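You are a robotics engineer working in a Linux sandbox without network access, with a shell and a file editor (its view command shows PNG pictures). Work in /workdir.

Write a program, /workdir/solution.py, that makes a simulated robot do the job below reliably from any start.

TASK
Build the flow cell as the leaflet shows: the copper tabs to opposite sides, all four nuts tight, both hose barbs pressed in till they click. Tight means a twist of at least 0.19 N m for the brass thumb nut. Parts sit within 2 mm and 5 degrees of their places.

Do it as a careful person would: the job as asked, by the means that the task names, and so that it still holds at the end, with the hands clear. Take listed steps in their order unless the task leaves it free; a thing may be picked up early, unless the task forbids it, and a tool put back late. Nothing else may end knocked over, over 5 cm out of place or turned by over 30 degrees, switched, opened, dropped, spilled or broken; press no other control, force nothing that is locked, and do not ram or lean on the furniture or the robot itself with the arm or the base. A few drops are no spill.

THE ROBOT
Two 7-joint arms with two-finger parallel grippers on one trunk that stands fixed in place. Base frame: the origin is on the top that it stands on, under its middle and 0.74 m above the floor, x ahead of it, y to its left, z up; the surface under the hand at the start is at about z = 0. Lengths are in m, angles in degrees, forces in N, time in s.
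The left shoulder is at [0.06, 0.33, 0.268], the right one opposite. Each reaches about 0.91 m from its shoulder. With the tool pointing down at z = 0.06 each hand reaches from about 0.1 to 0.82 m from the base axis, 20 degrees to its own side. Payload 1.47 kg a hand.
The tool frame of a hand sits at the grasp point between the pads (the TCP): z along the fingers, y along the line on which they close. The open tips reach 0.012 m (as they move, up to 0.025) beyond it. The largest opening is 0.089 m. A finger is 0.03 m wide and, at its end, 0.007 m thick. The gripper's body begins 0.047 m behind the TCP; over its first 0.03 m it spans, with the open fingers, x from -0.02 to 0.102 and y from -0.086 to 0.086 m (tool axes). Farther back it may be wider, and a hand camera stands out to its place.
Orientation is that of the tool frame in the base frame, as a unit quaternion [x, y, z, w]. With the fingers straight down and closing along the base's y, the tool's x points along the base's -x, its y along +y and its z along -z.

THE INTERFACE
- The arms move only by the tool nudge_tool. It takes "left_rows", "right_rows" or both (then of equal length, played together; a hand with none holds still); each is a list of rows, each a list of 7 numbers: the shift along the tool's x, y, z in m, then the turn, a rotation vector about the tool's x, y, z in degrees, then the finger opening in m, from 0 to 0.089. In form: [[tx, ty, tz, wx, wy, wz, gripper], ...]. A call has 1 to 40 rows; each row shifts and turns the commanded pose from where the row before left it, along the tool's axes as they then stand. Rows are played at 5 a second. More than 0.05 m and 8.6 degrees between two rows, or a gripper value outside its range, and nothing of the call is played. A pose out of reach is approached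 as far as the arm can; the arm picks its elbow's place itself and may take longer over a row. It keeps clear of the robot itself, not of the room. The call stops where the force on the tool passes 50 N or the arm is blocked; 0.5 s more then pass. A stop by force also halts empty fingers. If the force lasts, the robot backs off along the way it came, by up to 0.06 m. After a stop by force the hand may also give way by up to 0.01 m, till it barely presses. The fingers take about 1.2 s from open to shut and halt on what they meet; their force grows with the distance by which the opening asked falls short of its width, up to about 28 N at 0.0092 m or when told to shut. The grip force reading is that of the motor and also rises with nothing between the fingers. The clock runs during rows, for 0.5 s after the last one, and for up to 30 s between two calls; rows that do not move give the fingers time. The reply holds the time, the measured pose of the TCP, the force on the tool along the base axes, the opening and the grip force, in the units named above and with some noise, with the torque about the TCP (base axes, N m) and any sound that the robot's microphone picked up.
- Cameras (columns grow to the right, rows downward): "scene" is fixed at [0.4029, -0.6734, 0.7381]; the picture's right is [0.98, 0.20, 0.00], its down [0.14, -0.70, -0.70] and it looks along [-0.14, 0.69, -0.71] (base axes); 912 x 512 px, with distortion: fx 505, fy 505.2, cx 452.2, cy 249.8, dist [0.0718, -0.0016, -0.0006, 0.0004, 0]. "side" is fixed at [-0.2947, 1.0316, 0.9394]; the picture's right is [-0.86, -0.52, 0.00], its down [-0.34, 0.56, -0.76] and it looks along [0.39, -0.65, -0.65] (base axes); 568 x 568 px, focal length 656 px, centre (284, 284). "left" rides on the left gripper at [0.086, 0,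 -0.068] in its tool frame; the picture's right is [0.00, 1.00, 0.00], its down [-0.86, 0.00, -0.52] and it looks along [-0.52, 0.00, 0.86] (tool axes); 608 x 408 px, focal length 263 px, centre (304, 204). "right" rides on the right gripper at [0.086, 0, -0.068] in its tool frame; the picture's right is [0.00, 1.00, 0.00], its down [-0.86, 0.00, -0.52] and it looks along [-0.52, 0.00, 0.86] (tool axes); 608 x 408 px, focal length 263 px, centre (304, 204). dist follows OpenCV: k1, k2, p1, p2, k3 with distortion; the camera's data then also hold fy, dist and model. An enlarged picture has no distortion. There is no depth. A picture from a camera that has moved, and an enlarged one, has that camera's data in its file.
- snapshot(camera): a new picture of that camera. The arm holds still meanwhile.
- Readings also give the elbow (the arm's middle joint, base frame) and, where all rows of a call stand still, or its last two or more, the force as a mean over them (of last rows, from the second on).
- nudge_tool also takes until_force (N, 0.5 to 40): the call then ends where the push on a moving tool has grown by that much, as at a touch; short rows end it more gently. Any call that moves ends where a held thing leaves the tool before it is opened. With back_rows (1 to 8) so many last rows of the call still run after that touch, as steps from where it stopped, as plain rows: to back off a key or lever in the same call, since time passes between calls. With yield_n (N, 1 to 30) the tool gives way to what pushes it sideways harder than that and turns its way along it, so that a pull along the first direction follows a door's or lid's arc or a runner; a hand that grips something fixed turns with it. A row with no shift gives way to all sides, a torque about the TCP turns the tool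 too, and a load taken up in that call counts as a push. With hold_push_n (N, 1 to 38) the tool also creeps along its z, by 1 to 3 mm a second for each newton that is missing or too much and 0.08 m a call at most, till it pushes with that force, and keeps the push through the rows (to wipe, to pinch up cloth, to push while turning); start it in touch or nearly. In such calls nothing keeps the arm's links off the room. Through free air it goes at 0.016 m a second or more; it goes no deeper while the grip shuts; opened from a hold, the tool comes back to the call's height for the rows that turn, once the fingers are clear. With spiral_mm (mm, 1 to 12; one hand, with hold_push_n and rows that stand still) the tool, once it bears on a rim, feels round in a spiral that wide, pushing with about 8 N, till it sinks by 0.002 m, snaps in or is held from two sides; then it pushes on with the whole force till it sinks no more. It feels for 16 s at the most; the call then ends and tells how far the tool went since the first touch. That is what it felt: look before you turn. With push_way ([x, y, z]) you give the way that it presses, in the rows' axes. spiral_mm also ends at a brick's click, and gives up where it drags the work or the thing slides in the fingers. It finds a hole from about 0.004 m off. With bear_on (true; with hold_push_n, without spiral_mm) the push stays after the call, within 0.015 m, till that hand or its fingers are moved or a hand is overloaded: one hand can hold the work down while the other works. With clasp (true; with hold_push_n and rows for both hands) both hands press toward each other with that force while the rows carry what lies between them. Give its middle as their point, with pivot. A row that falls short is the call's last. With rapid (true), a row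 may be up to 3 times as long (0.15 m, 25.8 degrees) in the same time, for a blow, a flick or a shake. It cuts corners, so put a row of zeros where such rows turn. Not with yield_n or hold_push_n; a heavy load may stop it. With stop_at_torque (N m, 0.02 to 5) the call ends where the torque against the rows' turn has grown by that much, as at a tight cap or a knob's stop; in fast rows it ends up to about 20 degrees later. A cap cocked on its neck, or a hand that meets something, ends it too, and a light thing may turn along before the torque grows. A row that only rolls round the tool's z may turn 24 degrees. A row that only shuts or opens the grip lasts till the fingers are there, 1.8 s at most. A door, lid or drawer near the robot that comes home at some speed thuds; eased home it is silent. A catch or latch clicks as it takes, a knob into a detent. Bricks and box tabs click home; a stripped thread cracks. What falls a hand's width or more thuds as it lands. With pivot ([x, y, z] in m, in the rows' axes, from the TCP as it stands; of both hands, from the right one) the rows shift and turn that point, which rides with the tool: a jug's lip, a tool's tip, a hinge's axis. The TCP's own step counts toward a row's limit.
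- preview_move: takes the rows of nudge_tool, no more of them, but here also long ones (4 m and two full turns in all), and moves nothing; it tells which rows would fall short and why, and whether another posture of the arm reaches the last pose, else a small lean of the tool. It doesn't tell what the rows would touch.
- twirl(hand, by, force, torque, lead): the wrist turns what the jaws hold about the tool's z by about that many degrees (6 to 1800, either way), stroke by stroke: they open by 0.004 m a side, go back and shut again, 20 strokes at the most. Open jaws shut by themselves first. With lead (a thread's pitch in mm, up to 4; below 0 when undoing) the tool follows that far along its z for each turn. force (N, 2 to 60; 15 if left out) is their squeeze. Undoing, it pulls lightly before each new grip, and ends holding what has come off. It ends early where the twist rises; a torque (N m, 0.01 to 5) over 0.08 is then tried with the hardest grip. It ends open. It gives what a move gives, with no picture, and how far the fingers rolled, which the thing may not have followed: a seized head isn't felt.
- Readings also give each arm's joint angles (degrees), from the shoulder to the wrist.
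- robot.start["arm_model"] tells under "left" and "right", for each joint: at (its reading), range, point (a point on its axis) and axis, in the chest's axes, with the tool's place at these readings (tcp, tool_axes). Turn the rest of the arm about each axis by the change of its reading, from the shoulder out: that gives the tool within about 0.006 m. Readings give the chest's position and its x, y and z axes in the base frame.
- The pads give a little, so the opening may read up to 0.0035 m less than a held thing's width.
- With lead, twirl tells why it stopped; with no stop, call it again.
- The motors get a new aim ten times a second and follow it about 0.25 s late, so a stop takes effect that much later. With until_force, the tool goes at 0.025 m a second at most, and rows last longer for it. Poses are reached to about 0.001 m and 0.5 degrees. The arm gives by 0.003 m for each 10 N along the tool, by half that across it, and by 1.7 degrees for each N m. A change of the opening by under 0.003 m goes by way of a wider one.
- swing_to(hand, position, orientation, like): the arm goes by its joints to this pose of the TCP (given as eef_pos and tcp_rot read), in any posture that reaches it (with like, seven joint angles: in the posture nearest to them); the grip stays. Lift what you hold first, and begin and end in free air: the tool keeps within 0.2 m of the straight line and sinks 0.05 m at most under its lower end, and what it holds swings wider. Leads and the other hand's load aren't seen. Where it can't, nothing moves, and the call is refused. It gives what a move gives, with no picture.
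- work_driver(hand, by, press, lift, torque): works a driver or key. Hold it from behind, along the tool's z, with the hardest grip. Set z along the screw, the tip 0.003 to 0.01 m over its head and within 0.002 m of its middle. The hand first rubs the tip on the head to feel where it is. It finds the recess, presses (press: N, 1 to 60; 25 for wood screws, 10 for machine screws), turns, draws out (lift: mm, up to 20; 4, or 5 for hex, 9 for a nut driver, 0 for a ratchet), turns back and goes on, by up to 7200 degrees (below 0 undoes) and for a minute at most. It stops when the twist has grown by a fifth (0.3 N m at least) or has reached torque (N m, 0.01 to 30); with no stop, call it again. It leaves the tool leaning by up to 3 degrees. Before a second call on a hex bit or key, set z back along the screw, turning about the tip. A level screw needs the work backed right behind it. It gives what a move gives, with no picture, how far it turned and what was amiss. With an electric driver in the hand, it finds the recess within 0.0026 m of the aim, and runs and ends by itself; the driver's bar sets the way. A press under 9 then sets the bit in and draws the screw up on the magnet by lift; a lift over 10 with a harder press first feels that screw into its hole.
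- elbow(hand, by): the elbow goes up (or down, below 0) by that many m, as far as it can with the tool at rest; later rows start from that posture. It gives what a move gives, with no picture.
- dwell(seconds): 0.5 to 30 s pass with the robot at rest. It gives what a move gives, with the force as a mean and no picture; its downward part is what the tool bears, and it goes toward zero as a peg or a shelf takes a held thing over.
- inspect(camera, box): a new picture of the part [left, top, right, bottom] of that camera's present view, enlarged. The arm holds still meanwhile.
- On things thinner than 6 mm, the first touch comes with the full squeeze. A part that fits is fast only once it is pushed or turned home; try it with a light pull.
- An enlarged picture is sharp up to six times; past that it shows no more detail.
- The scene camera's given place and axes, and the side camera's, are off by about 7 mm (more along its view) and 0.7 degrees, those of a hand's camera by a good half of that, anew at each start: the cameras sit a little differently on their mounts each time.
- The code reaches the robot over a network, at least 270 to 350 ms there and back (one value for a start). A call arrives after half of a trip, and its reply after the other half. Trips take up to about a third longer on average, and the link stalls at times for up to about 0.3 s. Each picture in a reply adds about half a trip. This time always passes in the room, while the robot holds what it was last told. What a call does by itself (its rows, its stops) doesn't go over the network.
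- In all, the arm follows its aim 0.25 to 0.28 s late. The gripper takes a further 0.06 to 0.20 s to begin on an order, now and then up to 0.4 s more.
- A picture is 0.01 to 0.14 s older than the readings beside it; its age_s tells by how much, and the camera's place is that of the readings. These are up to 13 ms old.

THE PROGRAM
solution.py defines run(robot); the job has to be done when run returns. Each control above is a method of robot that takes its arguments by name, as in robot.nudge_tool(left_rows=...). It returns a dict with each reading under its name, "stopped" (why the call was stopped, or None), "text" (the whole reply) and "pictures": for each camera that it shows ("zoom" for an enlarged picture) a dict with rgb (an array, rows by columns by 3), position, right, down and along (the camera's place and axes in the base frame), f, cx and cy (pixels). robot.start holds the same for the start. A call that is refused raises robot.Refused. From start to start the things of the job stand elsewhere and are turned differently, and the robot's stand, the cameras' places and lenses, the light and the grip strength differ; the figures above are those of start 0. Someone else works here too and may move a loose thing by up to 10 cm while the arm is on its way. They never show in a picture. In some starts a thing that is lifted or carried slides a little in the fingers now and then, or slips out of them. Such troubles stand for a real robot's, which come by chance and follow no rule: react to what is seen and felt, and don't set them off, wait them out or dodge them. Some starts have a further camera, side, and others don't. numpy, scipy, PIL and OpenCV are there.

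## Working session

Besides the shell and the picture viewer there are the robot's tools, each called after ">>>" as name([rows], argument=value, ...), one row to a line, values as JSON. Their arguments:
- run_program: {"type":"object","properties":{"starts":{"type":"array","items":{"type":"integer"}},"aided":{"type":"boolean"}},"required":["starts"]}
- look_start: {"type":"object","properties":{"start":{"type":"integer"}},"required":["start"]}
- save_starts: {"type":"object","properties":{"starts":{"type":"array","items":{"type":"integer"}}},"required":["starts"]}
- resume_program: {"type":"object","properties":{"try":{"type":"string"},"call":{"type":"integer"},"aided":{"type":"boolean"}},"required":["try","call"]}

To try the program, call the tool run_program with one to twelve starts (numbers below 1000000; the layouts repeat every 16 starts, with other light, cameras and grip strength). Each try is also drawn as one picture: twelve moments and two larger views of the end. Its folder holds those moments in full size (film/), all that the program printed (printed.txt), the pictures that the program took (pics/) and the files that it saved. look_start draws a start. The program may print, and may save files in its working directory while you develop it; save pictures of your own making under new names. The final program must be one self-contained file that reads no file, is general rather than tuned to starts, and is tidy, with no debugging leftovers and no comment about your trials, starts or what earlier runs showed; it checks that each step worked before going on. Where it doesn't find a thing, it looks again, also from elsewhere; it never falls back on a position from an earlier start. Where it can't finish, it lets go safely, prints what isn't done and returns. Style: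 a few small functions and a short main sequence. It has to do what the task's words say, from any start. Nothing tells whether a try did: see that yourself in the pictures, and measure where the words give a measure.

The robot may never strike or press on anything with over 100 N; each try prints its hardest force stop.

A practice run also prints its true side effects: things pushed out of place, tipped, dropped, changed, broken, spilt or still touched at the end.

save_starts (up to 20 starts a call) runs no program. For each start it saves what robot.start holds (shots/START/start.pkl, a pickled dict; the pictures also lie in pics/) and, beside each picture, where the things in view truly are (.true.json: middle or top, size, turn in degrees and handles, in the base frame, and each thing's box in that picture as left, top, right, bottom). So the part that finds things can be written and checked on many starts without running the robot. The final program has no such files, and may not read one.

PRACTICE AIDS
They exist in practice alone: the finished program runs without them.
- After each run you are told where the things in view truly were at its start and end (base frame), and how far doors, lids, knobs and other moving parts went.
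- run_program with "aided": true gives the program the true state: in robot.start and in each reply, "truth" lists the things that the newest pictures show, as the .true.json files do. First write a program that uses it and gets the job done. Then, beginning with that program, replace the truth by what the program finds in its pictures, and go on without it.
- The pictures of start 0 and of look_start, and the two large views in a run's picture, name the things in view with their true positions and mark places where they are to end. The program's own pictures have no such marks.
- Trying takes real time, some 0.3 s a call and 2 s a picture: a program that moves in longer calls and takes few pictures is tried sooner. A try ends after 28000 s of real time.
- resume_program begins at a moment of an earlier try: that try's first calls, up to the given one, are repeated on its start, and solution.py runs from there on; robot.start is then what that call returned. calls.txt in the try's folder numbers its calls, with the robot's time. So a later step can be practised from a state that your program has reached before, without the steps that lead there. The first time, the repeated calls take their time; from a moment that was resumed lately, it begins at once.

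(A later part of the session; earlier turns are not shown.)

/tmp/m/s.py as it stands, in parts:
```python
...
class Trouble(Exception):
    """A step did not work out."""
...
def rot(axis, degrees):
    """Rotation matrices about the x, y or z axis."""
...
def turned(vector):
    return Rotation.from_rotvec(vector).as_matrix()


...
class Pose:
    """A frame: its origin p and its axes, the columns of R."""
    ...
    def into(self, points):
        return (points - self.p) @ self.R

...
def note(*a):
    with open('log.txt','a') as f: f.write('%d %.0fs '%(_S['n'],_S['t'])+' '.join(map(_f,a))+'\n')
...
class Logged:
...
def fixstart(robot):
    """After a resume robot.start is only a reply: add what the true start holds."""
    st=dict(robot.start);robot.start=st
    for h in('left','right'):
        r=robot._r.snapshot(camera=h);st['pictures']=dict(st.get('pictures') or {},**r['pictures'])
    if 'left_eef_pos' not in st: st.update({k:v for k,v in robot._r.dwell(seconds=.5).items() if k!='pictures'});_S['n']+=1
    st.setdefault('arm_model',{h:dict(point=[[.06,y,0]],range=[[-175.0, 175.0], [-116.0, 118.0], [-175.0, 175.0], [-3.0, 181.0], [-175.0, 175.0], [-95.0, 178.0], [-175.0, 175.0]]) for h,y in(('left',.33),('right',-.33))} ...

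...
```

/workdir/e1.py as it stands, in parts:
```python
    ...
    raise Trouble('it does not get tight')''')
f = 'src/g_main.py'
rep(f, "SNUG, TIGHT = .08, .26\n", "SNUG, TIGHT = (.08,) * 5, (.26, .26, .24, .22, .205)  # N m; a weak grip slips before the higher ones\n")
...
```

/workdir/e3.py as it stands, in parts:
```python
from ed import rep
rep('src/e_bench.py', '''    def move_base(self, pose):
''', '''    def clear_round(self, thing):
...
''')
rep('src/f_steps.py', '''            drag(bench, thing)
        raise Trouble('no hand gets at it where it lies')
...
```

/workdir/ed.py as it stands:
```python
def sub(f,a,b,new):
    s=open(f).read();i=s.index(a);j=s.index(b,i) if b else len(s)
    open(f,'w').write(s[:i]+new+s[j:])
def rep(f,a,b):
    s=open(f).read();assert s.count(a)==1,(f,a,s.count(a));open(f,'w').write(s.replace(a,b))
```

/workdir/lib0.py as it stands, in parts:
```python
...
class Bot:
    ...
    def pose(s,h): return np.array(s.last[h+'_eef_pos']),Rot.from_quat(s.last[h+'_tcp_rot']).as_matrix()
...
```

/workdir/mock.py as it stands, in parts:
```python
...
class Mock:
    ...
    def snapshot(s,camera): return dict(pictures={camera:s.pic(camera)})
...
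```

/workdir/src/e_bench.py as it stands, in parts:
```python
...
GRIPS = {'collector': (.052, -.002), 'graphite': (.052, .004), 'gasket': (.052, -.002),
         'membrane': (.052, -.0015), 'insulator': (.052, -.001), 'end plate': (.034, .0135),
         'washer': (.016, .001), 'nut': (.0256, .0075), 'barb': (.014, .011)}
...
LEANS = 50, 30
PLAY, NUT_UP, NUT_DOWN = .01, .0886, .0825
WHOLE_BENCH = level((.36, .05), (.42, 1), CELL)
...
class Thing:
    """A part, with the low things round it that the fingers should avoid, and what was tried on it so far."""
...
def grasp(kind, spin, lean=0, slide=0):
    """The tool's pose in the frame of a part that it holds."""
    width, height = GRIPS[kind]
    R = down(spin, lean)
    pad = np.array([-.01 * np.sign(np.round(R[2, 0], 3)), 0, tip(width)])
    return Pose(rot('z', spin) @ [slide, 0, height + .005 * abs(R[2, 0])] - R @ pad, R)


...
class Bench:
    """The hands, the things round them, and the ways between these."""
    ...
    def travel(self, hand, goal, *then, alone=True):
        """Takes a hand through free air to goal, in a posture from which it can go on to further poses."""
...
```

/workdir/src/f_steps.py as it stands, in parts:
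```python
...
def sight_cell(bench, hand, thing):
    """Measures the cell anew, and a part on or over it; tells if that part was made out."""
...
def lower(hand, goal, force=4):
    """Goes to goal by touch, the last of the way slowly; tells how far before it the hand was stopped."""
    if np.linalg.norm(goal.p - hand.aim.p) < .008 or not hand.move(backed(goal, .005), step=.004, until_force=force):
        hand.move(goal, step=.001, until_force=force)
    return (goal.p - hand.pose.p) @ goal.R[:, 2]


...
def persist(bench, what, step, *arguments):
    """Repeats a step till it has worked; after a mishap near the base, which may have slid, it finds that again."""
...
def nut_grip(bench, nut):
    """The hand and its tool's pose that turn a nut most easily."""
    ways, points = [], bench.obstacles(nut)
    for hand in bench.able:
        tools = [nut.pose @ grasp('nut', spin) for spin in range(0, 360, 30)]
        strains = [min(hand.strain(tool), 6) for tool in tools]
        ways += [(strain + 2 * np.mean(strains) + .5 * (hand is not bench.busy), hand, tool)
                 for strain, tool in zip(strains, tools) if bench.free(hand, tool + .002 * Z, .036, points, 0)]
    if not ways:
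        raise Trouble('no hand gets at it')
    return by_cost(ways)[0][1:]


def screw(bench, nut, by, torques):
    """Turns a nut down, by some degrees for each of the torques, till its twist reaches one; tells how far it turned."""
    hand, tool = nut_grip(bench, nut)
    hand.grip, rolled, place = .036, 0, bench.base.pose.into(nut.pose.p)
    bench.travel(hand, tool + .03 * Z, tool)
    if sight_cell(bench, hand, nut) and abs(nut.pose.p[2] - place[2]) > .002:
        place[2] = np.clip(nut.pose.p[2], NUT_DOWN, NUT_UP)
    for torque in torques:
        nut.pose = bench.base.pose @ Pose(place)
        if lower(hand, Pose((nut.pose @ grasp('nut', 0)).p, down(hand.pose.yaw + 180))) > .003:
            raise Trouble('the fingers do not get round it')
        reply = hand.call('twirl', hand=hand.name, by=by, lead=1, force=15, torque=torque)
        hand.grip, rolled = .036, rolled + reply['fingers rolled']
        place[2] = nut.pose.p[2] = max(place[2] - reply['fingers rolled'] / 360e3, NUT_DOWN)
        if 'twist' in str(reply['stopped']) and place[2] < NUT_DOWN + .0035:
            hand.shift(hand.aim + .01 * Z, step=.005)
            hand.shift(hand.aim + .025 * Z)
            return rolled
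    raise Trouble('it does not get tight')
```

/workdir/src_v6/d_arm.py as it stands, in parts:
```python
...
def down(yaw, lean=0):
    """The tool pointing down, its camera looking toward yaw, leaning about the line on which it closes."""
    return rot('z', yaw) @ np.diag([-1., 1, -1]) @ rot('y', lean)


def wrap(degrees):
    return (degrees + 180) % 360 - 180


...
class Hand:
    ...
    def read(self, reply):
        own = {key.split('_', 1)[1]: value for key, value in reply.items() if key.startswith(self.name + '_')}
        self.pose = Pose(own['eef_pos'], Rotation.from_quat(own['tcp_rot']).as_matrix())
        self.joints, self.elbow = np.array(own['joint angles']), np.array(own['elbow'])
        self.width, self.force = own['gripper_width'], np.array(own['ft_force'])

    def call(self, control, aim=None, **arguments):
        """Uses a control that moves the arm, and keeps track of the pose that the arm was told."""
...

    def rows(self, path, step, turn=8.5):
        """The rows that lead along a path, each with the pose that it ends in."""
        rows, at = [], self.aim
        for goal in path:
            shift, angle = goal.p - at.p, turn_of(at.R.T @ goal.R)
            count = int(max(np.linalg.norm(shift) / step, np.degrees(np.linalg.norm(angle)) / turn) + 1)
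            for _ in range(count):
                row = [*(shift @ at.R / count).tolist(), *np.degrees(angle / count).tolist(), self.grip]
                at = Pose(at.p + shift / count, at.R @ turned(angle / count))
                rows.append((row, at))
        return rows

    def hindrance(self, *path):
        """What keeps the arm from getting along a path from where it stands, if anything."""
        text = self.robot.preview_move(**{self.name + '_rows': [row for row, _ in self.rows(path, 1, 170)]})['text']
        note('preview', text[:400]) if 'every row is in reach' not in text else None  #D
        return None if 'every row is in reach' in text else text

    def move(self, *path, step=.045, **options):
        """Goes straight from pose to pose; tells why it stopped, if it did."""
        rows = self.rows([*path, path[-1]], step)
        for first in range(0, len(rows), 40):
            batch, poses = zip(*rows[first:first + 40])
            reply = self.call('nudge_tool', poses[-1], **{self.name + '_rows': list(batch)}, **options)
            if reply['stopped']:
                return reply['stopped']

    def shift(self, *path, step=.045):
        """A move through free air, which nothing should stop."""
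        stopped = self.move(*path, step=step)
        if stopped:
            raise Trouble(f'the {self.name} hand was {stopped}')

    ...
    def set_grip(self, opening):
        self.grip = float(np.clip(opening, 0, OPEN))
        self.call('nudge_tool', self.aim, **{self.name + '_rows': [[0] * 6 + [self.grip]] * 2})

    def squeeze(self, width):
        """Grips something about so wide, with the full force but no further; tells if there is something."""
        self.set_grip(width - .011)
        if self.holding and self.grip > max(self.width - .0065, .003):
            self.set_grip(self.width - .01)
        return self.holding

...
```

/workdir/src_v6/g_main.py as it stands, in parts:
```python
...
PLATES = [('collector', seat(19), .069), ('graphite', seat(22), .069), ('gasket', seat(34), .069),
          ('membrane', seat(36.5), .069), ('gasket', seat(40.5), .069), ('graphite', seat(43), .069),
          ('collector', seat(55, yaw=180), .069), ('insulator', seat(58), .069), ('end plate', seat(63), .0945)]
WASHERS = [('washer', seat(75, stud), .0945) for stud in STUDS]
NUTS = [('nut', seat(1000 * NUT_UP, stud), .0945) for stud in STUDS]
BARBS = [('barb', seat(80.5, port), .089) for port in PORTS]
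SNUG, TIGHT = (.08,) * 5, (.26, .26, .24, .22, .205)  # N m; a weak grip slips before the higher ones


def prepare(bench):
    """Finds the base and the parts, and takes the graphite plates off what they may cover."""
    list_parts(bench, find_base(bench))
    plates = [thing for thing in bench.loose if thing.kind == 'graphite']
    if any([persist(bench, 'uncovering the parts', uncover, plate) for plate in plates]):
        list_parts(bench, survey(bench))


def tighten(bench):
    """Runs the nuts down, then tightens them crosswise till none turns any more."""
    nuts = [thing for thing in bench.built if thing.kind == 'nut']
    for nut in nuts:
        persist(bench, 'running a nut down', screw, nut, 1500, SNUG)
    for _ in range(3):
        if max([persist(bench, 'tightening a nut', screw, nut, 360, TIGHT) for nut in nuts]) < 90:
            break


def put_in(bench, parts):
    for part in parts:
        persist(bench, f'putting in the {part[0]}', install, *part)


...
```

```bash
cd /workdir && cat > t32.py <<'EOF'
import re
T={52:([(429,45,-154),(459,-180,-110),(403,-9,18)],[(226,132,-134),(292,132,2),(292,28,175)]),
55:([(425,-330,83),(263,-345,-179),(546,-408,81)],[(276,-72,-69),(343,32,173),(277,32,85)]),
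58:([(432,-285,12),(452,-108,24),(498,35,-163)],[(343,127,176),(277,127,21),(277,231,-112)]),
65:([(440,20,-18),(411,278,60),(236,-55,-6)],[(277,228,-68),(343,332,-116),(277,332,-1)]),
66:([(334,154,-88),(470,-192,161),(460,240,144)],[(277,228,-52),(277,332,83),(343,332,-160)]),
69:([(399,202,-61),(421,145,66),(441,-254,114)],[(343,232,-60),(277,128,86),(277,232,29)]),
76:([(165,55,-96),(460,-444,49),(381,-238,21)],[(277,32,117),(343,-72,-136),(343,32,-85)]),
57:([(519,14,-129),(374,276,-89),(331,-3,-134)],[(227,380,-16),(230,277,176),(296,279,-25)])}
for s,(A,B) in T.items():
    L=open(f'runs/031_start{s}/log.txt').read().split('\n')
    P=lambda l:[float(x) for x in re.search(r'\((\S+) (\S+) (\S+) y(\S+) t',l).groups()]
    near=lambda p,q,r:abs(p[0]-q[0])+abs(p[1]-q[1])<r
    for a,b in zip(A,B):
        g=[i for i,l in enumerate(L) if ' early ' in l and near(P(L[i-1]),a,25)]
        if not g: print(s,'moved');continue
        i=g[-1];j=next(k for k in range(i,len(L)) if ' seated ' in L[k] or 'TROUBLE' in L[k])
        if 'TROUBLE' in L[j]: print(s,'trouble');continue
        y0=a[2]+P(L[j-1])[3]-P(L[i+1])[3]
        tw=[(float(re.search(r"rolled': ([-\d.]+)",l)[1]),"0.08}" in l) for l in L if ' twirl ' in l and near(P(l),b,15)]
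        sn=sum(r for r,k in tw if k);al=sum(r for r,k in tw)
        print(s,b[:2],'y0 %.0f'%((y0+180)%360-180),'real %.0f'%((y0-b[2]-2100)%360+2100),'snug',sn,'all',al)
EOF
python3 t32.py
cat > e4.py <<'EOF'
from ed import rep, sub
rep('src/d_arm.py', '''    def move(self, *path, step=.045, **options):
        """Goes straight from pose to pose; tells why it stopped, if it did."""
        rows = self.rows([*path, path[-1]], step)
''', '''    def move(self, *path, step=.045, turn=8.5, **options):
        """Goes straight from pose to pose; tells why it stopped, if it did."""
        rows = self.rows([*path, path[-1]], step, turn)
''')
rep('src/d_arm.py', "    def rows(self, path, step, turn=8.5):", "    def rows(self, path, step, turn):")
sub('src/f_steps.py', 'def screw(', None, '''def visit(bench, nut):
    """Takes an open hand over a nut on its stud, and measures that nut anew; gives the hand."""
    hand, tool = nut_grip(bench, nut)
    hand.grip, place = ROUND_NUT, bench.base.pose.into(nut.pose.p)
    bench.travel(hand, tool + .03 * Z, tool)
    if sight_cell(bench, hand, nut) and abs(nut.pose.p[2] - place[2]) > .002:
        place[2] = np.clip(nut.pose.p[2], NUT_DOWN, NUT_UP)
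    nut.pose = bench.base.pose @ Pose(place)
    return hand


def straddle(hand, nut):
    if lower(hand, Pose((nut.pose @ grasp('nut', 0)).p, down(hand.pose.yaw + 180))) > .003:
        raise Trouble('the fingers do not get round it')


def withdraw(hand):
    hand.shift(hand.aim + .01 * Z, step=.005)
    hand.shift(hand.aim + .025 * Z)


def run_down(bench, nut):
    """Turns a nut down quickly till it bears on its washer."""
    hand = visit(bench, nut)
    for _ in range(5):
        straddle(hand, nut)
        reply = hand.call('twirl', hand=hand.name, by=1500, lead=1, force=15, torque=.08)
        nut.pose.p[2] = max(nut.pose.p[2] - reply['fingers rolled'] / 360e3, NUT_DOWN)
        if 'twist' in str(reply['stopped']) and nut.pose.p[2] < NUT_DOWN + .0035:
            return withdraw(hand)
    raise Trouble('it does not go down')


def room_to_turn(hand):
    """A stroke about the tool's z for which the arm has room: the pose that it starts from, and its angle."""
    for angle, part in product((60, 30), (.5, 1, 0)):
        ends = np.array([-part, 1 - part]) * angle
        start, end = [hand.aim @ Pose(R=rot('z', roll)) for roll in ends]
        if np.abs(hand.joints[6] - hand.side * ends).max() < 165 and not hand.hindrance(start, end):
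            return start, angle
    raise Trouble('the hand has no room to turn it')


def wring(bench, nut, torques):
    """Turns a nut on in slow strokes, one for each torque, till two in a row end at theirs; tells how far they went."""
    hand = visit(bench, nut)
    straddle(hand, nut)
    (start, angle), rolled, stops = room_to_turn(hand), 0, 0
    for torque in torques:
        hand.shift(start)
        if not hand.squeeze(GRIPS['nut'][0]):
            raise Trouble('the fingers missed it')
        stopped = hand.move(hand.aim @ Pose(R=rot('z', angle)), turn=3.1, stop_at_torque=torque)
        rolled, stops = rolled + wrap(start.yaw - hand.pose.yaw), stops + 1 if 'torque' in str(stopped) else 0
        hand.set_grip(ROUND_NUT)
        if stops == 2:
            withdraw(hand)
            return rolled
    raise Trouble('it does not get tight')
''')
rep('src/f_steps.py', "tool + .002 * Z, .036, points, 0)]", "tool + .002 * Z, ROUND_NUT, points, 0)]")
rep('src/e_bench.py', "PLAY, NUT_UP, NUT_DOWN = .01, .0886, .0825", "PLAY, ROUND_NUT, NUT_UP, NUT_DOWN = .01, .036, .0886, .0825")
f = 'src/g_main.py'
sub(f, 'SNUG, TIGHT', '\n\n\ndef prepare', "TIGHT = (.28, .28, .26, .26, .24, .24, .22, .22, .21, .21, .21)  # N m, stroke by stroke: a weak grip slips before the first")
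sub(f, "    for nut in nuts:\n", '\n\ndef put_in', '''    for nut in nuts:
        persist(bench, 'running a nut down', run_down, nut)
    for torques in TIGHT[:1] * 8 + TIGHT, TIGHT, TIGHT:
        if max([persist(bench, 'tightening a nut', wring, nut, torques) for nut in nuts]) < 45:
            break
''')
EOF
python3 e4.py && cat > exp7.py <<'EOF'
def run(robot):
    robot = Logged(robot); fixstart(robot)
    b = Bench(robot); h = b.busy = b.hands[1]; b.able = [h]
    h.lens.error = Pose(np.array(LE[:3]) / 1e3, turned(np.radians(LE[3:]) / 10))
    b.base = Thing('base', Pose([.31, .1805, 0], rot('z', 90)))
    b.built = [Thing(k, b.base.pose @ s) for k, s, _ in PLATES + WASHERS + NUTS]
    nut = b.built[-4]; nut.pose.p[2] = NUT_DOWN
    h.grip = .036; withdraw(h)
    for torques in TIGHT[:1] * 8 + TIGHT, TIGHT:
        note('WRUNG', wring(b, nut, torques), [t['yaw'] for t in robot.snapshot(camera='right')['truth'] if 'nut' in t['name']])
EOF
grep "calibrated right" runs/031_start69/log.txt | python3 -c "
import sys,re
l=sys.stdin.read();a=re.findall(r'\[([^]]*)\]',l);print('LE =',[float(x) for t in a for x in t.split()])" >> exp7.py; tail -1 exp7.py; python3 build.py exp7.py
```

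```text
52 (226, 132) y0 33 real 2327 snug 2149.0 all 2309.0
52 (292, 132) y0 174 real 2332 snug 2147.0 all 2246.0
52 (292, 28) y0 -132 real 2213 snug 2018.0 all 2297.0
55 (276, -72) y0 -2 real 2226 snug 2079.0 all 2408.0
55 (343, 32) y0 2 real 2349 snug 2164.0 all 2295.0
55 (277, 32) y0 -138 real 2296 snug 2135.0 all 2240.0
58 (343, 127) y0 -124 real 2220 snug 2109.0 all 2211.0
58 (277, 127) y0 66 real 2205 snug 2102.0 all 2386.0
58 (277, 231) y0 39 real 2311 snug 2174.0 all 2240.0
65 (277, 228) y0 24 real 2252 snug 2060.0 all 2183.0
65 (343, 332) y0 59 real 2335 snug 2136.0 all 2298.0
65 (277, 332) y0 -173 real 2348 snug 2187.0 all 2317.0
66 (277, 228) y0 -13 real 2199 snug 2141.0 all 2183.0
66 (277, 332) y0 104 real 2181 snug 2145.0 all 2162.0
66 (343, 332) y0 -146 real 2174 snug 2118.0 all 2160.0
69 (343, 232) y0 140 real 2360 snug 2194.0 all 2316.0
69 (277, 128) y0 -156 real 2278 snug 2185.0 all 2249.0
69 (277, 232) y0 -154 real 2337 snug 2193.0 all 2282.0
76 trouble
76 (343, -72) y0 -141 real 2155 snug 2051.0 all 2205.0
76 (343, 32) y0 2 real 2247 snug 2170.0 all 2465.0
57 (227, 380) y0 174 real 2350 snug 2157.0 all 3068.0
57 (230, 277) y0 -66 real 2278 snug 2074.0 all 4029.0
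57 (296, 279) y0 74 real 2259 snug 2060.0 all 4298.0
LE = [-1.5, 3.4, -4.3, 0.9, -1.4, -3.3]
```

>>> resume_program(try="031_start69", call=723, aided=true)

```text
start 69: the program ran to its end; ended at 1598 s after 46 calls; force stops 0; side effects: none; picture: runs/034_start69/film.png
truly, at the start (base frame, m): current collector middle [0.421, 0.533, 0.016], turned -3.0 degrees; graphite plate middle [0.42, 0.387, 0.023], turned 91.0 degrees; gasket middle [0.4, 0.36, 0.015], turned -5.0 degrees; membrane frame middle [0.28, 0.58, 0.016], turned -4.0 degrees; gasket middle [0.263, 0.326, 0.015], turned -4.0 degrees; graphite plate middle [0.176, 0.631, 0.006], turned 91.0 degrees; current collector middle [0.416, 0.456, 0.016], turned 3.0 degrees; insulator plate middle [0.274, 0.495, 0.017], turned -4.0 degrees; end plate middle [0.113, 0.142, 0.013], turned 57.0 degrees; spring washer middle [0.217, 0.203, 0.004], turned -112.0 degrees; spring washer middle [0.407, -0.142, 0.015], turned -87.0 degrees; spring washer middle [0.548, -0.064, 0.004], turned 112.0 degrees; spring washer middle [0.31, -0.094, 0.004], turned -117.0 degrees; brass thumb nut middle [0.399, 0.202, 0.007], turned -61.0 degrees; brass thumb nut middle [0.421, 0.145, 0.007], turned 66.0 degrees; brass thumb nut middle [0.441, -0.254, 0.007], turned 114.0 degrees
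truly, at the end (base frame, m): current collector middle [0.31, 0.195, 0.021], turned 91.0 degrees; graphite plate middle [0.31, 0.181, 0.049], turned 90.0 degrees; gasket middle [0.31, 0.18, 0.036], turned -90.0 degrees; membrane frame middle [0.31, 0.181, 0.039], turned -90.0 degrees; gasket middle [0.31, 0.18, 0.042], turned 91.0 degrees; graphite plate middle [0.31, 0.18, 0.028], turned -90.0 degrees; current collector middle [0.31, 0.166, 0.057], turned -90.0 degrees; insulator plate middle [0.31, 0.18, 0.061], turned -90.0 degrees; end plate middle [0.309, 0.181, 0.078], turned 90.0 degrees; spring washer middle [0.343, 0.129, 0.084], turned 157.0 degrees; spring washer middle [0.277, 0.129, 0.081], turned -110.0 degrees; spring washer middle [0.277, 0.232, 0.078], turned 177.0 degrees; spring washer middle [0.343, 0.232, 0.081], turned 127.0 degrees; brass thumb nut middle [0.343, 0.232, 0.095], turned 140.0 degrees; brass thumb nut middle [0.278, 0.128, 0.095], turned -157.0 degrees; brass thumb nut middle [0.277, 0.232, 0.089], turned 10.0 degrees
```

```bash
cd /workdir; sed -E "s/\{'stopped': 'stopped in row ([0-9]+) [^:]*: ([^']*)'.*/STOP\1 \2/" runs/034_start69/log.txt | cut -c1-190
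```

```text
3 1514s     r nudge 4  (275.8 231.1 125.5 y70.2 t0.5) F [-0.2  0.4  0.4] w35.8/0 J   
4 1516s     r nudge 2  (276.3 230.8 150.4 y70.2 t0.4) F [ 0.1 -0.9  0.2] w35.8/0 J   
6 1520s     r nudge 16  (277.7 232.8 145.0 y-30.1 t0.1) F [ 0.9  0.5 -0.8] w35.8/0 J [62 30 8 90 -4 60 102]  
7 1520s mark (310.1 180.8 63.4 y90.2 t0.0) 0.731
7 1520s cell nut (52.1 33.7 81.4 y-0.0 t0.0) 0.909 world (276.3 232.8 81.4 y90.2 t0.0) moved 1.267
8 1524s     r nudge 8 {'until_force': 4} (275.8 234.8 119.8 y-30.0 t0.2) F [-1.  -0.4 -0.3] w35.8/0 J [63 32 8 91 -5 57 102]  
9 1526s     r nudge 7 {'until_force': 4} (277.7 233.5 114.1 y-30.0 t0.1) F [0.6 0.1 0. ] w35.8/0 J [63 32 8 92 -5 56 102]  
11 1528s     r nudge 5  (276.2 232.7 115.1 y-0.2 t0.1) F [-0.1 -0.7 -0.2] w35.8/0 J [58 33 13 92 -8 56 74]  
12 1530s     r nudge 2  (276.3 232.3 114.9 y-0.3 t0.0) F [-0.1 -2.3  0.6] w26.0/28 J   
13 1536s     r nudge 21 {'stop_at_torque': 0.28} (276.9 232.5 114.8 y-59.8 t0.1) F [-2.7  0.7 -0.8] w26.0/28 J [67 32 2 92 -2 56 130]  
14 1538s     r nudge 2  (277.4 231.9 114.3 y-59.9 t0.2) F [-0.3  0.7 -0.1] w35.7/0 J   
15 1540s     r nudge 9  (276.8 233.8 114.6 y-0.2 t0.0) F [ 0.4 -0.5  0. ] w35.7/0 J [58 33 13 92 -8 56 74]  
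16 1542s     r nudge 2  (277.2 232.3 114.4 y-0.3 t0.2) F [-0.6 -4.4  1.1] w26.0/28 J   
17 1549s     r nudge 21 {'stop_at_torque': 0.28} (276.5 233.6 114.1 y-59.9 t0.2) F [-3.2 -2.2 -0.7] w25.0/27 J [67 32 2 92 -1 56 130]  
18 1551s     r nudge 2  (278.0 233.9 114.6 y-60.3 t0.1) F [0.9 0.3 0.4] w36.3/0 J   
19 1553s     r nudge 9  (277.3 233.2 114.3 y-0.1 t0.3) F [ 0.3 -0.2 -0.6] w36.3/0 J [59 33 13 92 -9 56 74]  
20 1555s     r nudge 2  (277.4 232.2 114.0 y-0.2 t0.4) F [-0.7 -3.9  0.2] w25.0/28 J   
21 1560s     r nudge 21 {'stop_at_torque': 0.28} (276.5 232.8 113.9 y-39.3 t0.2) F [-0.8 -0.6  0.2] w25.6/28 J [64 32 6 92 -4 56 111] STOP15 the torque grew by the amount asked
22 1561s     r nudge 2  (277.0 232.8 114.0 y-39.3 t0.1) F [0.  0.2 0.7] w35.7/0 J   
23 1563s     r nudge 6  (276.8 232.8 114.4 y0.1 t0.2) F [ 0.4 -0.1  0.4] w35.7/0 J [59 33 13 92 -8 56 74]  
24 1565s     r nudge 2  (277.0 232.4 114.4 y0.0 t0.2) F [ 0.1 -1.4  0.5] w26.1/28 J   
25 1567s     r nudge 21 {'stop_at_torque': 0.28} (277.2 232.4 114.5 y-9.6 t0.4) F [-0.2  0.4  0.2] w26.1/28 J [60 33 11 92 -7 57 83] STOP4 the torque grew by the amount asked
26 1568s     r nudge 2  (277.2 232.3 114.4 y-9.6 t0.4) F [0.3 0.1 0. ] w35.5/0 J   
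27 1570s     r nudge 3  (277.1 232.9 123.4 y-9.6 t0.4) F [-0.1 -0.5 -0.8] w35.5/0 J   
28 1571s     r nudge 2  (277.1 232.9 149.6 y-9.6 t0.4) F [0.2 0.1 0.7] w35.5/0 J   
29 1571s WRUNG 168.290 [140.000 -157.000 9.000 -27.000]
31 1575s     r nudge 10  (276.3 232.5 144.1 y-59.6 t0.2) F [0.2 0.5 0.1] w35.5/0 J [66 30 3 90 -2 60 130]  
32 1575s mark (309.2 181.6 64.6 y89.8 t0.0) 0.586
32 1575s cell nut (52.4 33.2 80.0 y-0.0 t0.0) 0.873 world (276.2 234.1 80.0 y89.8 t0.0) moved 2.540
33 1578s     r nudge 8 {'until_force': 4} (275.3 234.4 119.8 y-59.6 t0.2) F [ 0.6  0.7 -0.3] w35.5/0 J [67 32 3 91 -2 57 130]  
34 1580s     r nudge 6 {'until_force': 4} (276.7 233.9 115.6 y-59.6 t0.2) F [ 0.2  0.1 -0.3] w35.5/0 J [66 32 3 92 -2 56 130]  
36 1583s     r nudge 5  (276.2 234.3 115.9 y-29.4 t0.3) F [ 0.8  0.5 -1.1] w35.5/0 J [62 32 8 92 -6 56 102]  
37 1585s     r nudge 2  (275.5 233.1 115.9 y-29.7 t0.4) F [-0.4 -2.7  1.2] w25.6/28 J   
38 1587s     r nudge 21 {'stop_at_torque': 0.28} (275.1 233.7 115.7 y-39.3 t0.1) F [-0.3 -0.4  0. ] w25.6/28 J [64 32 7 92 -4 56 111] STOP4 the torque grew by the amount asked
39 1588s     r nudge 2  (275.1 233.7 115.6 y-39.3 t0.1) F [-0.6  0.3  0.3] w35.7/0 J   
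40 1590s     r nudge 3  (276.8 233.7 114.1 y-29.3 t0.1) F [ 0.2  0.3 -0.1] w35.7/0 J   
41 1591s     r nudge 2  (275.9 233.3 113.7 y-29.3 t0.5) F [-1.7 -2.6 -0.2] w25.8/28 J   
42 1593s     r nudge 21 {'stop_at_torque': 0.28} (276.0 233.5 113.7 y-38.6 t0.3) F [0.1 0.2 0.2] w25.0/28 J [64 32 7 92 -4 56 110] STOP5 the torque grew by the amount asked
43 1595s     r nudge 2  (275.9 233.5 113.7 y-38.6 t0.3) F [ 0.3 -0.4  0. ] w35.6/0 J   
44 1596s     r nudge 3  (275.7 233.3 124.2 y-38.6 t0.3) F [ 0.6 -0.4  0. ] w35.6/0 J   
45 1597s     r nudge 2  (276.7 233.3 148.0 y-38.6 t0.3) F [-0.2  0.  -0.3] w35.6/0 J   
46 1597s WRUNG 18.728 [140.000 -157.000 10.000]
```

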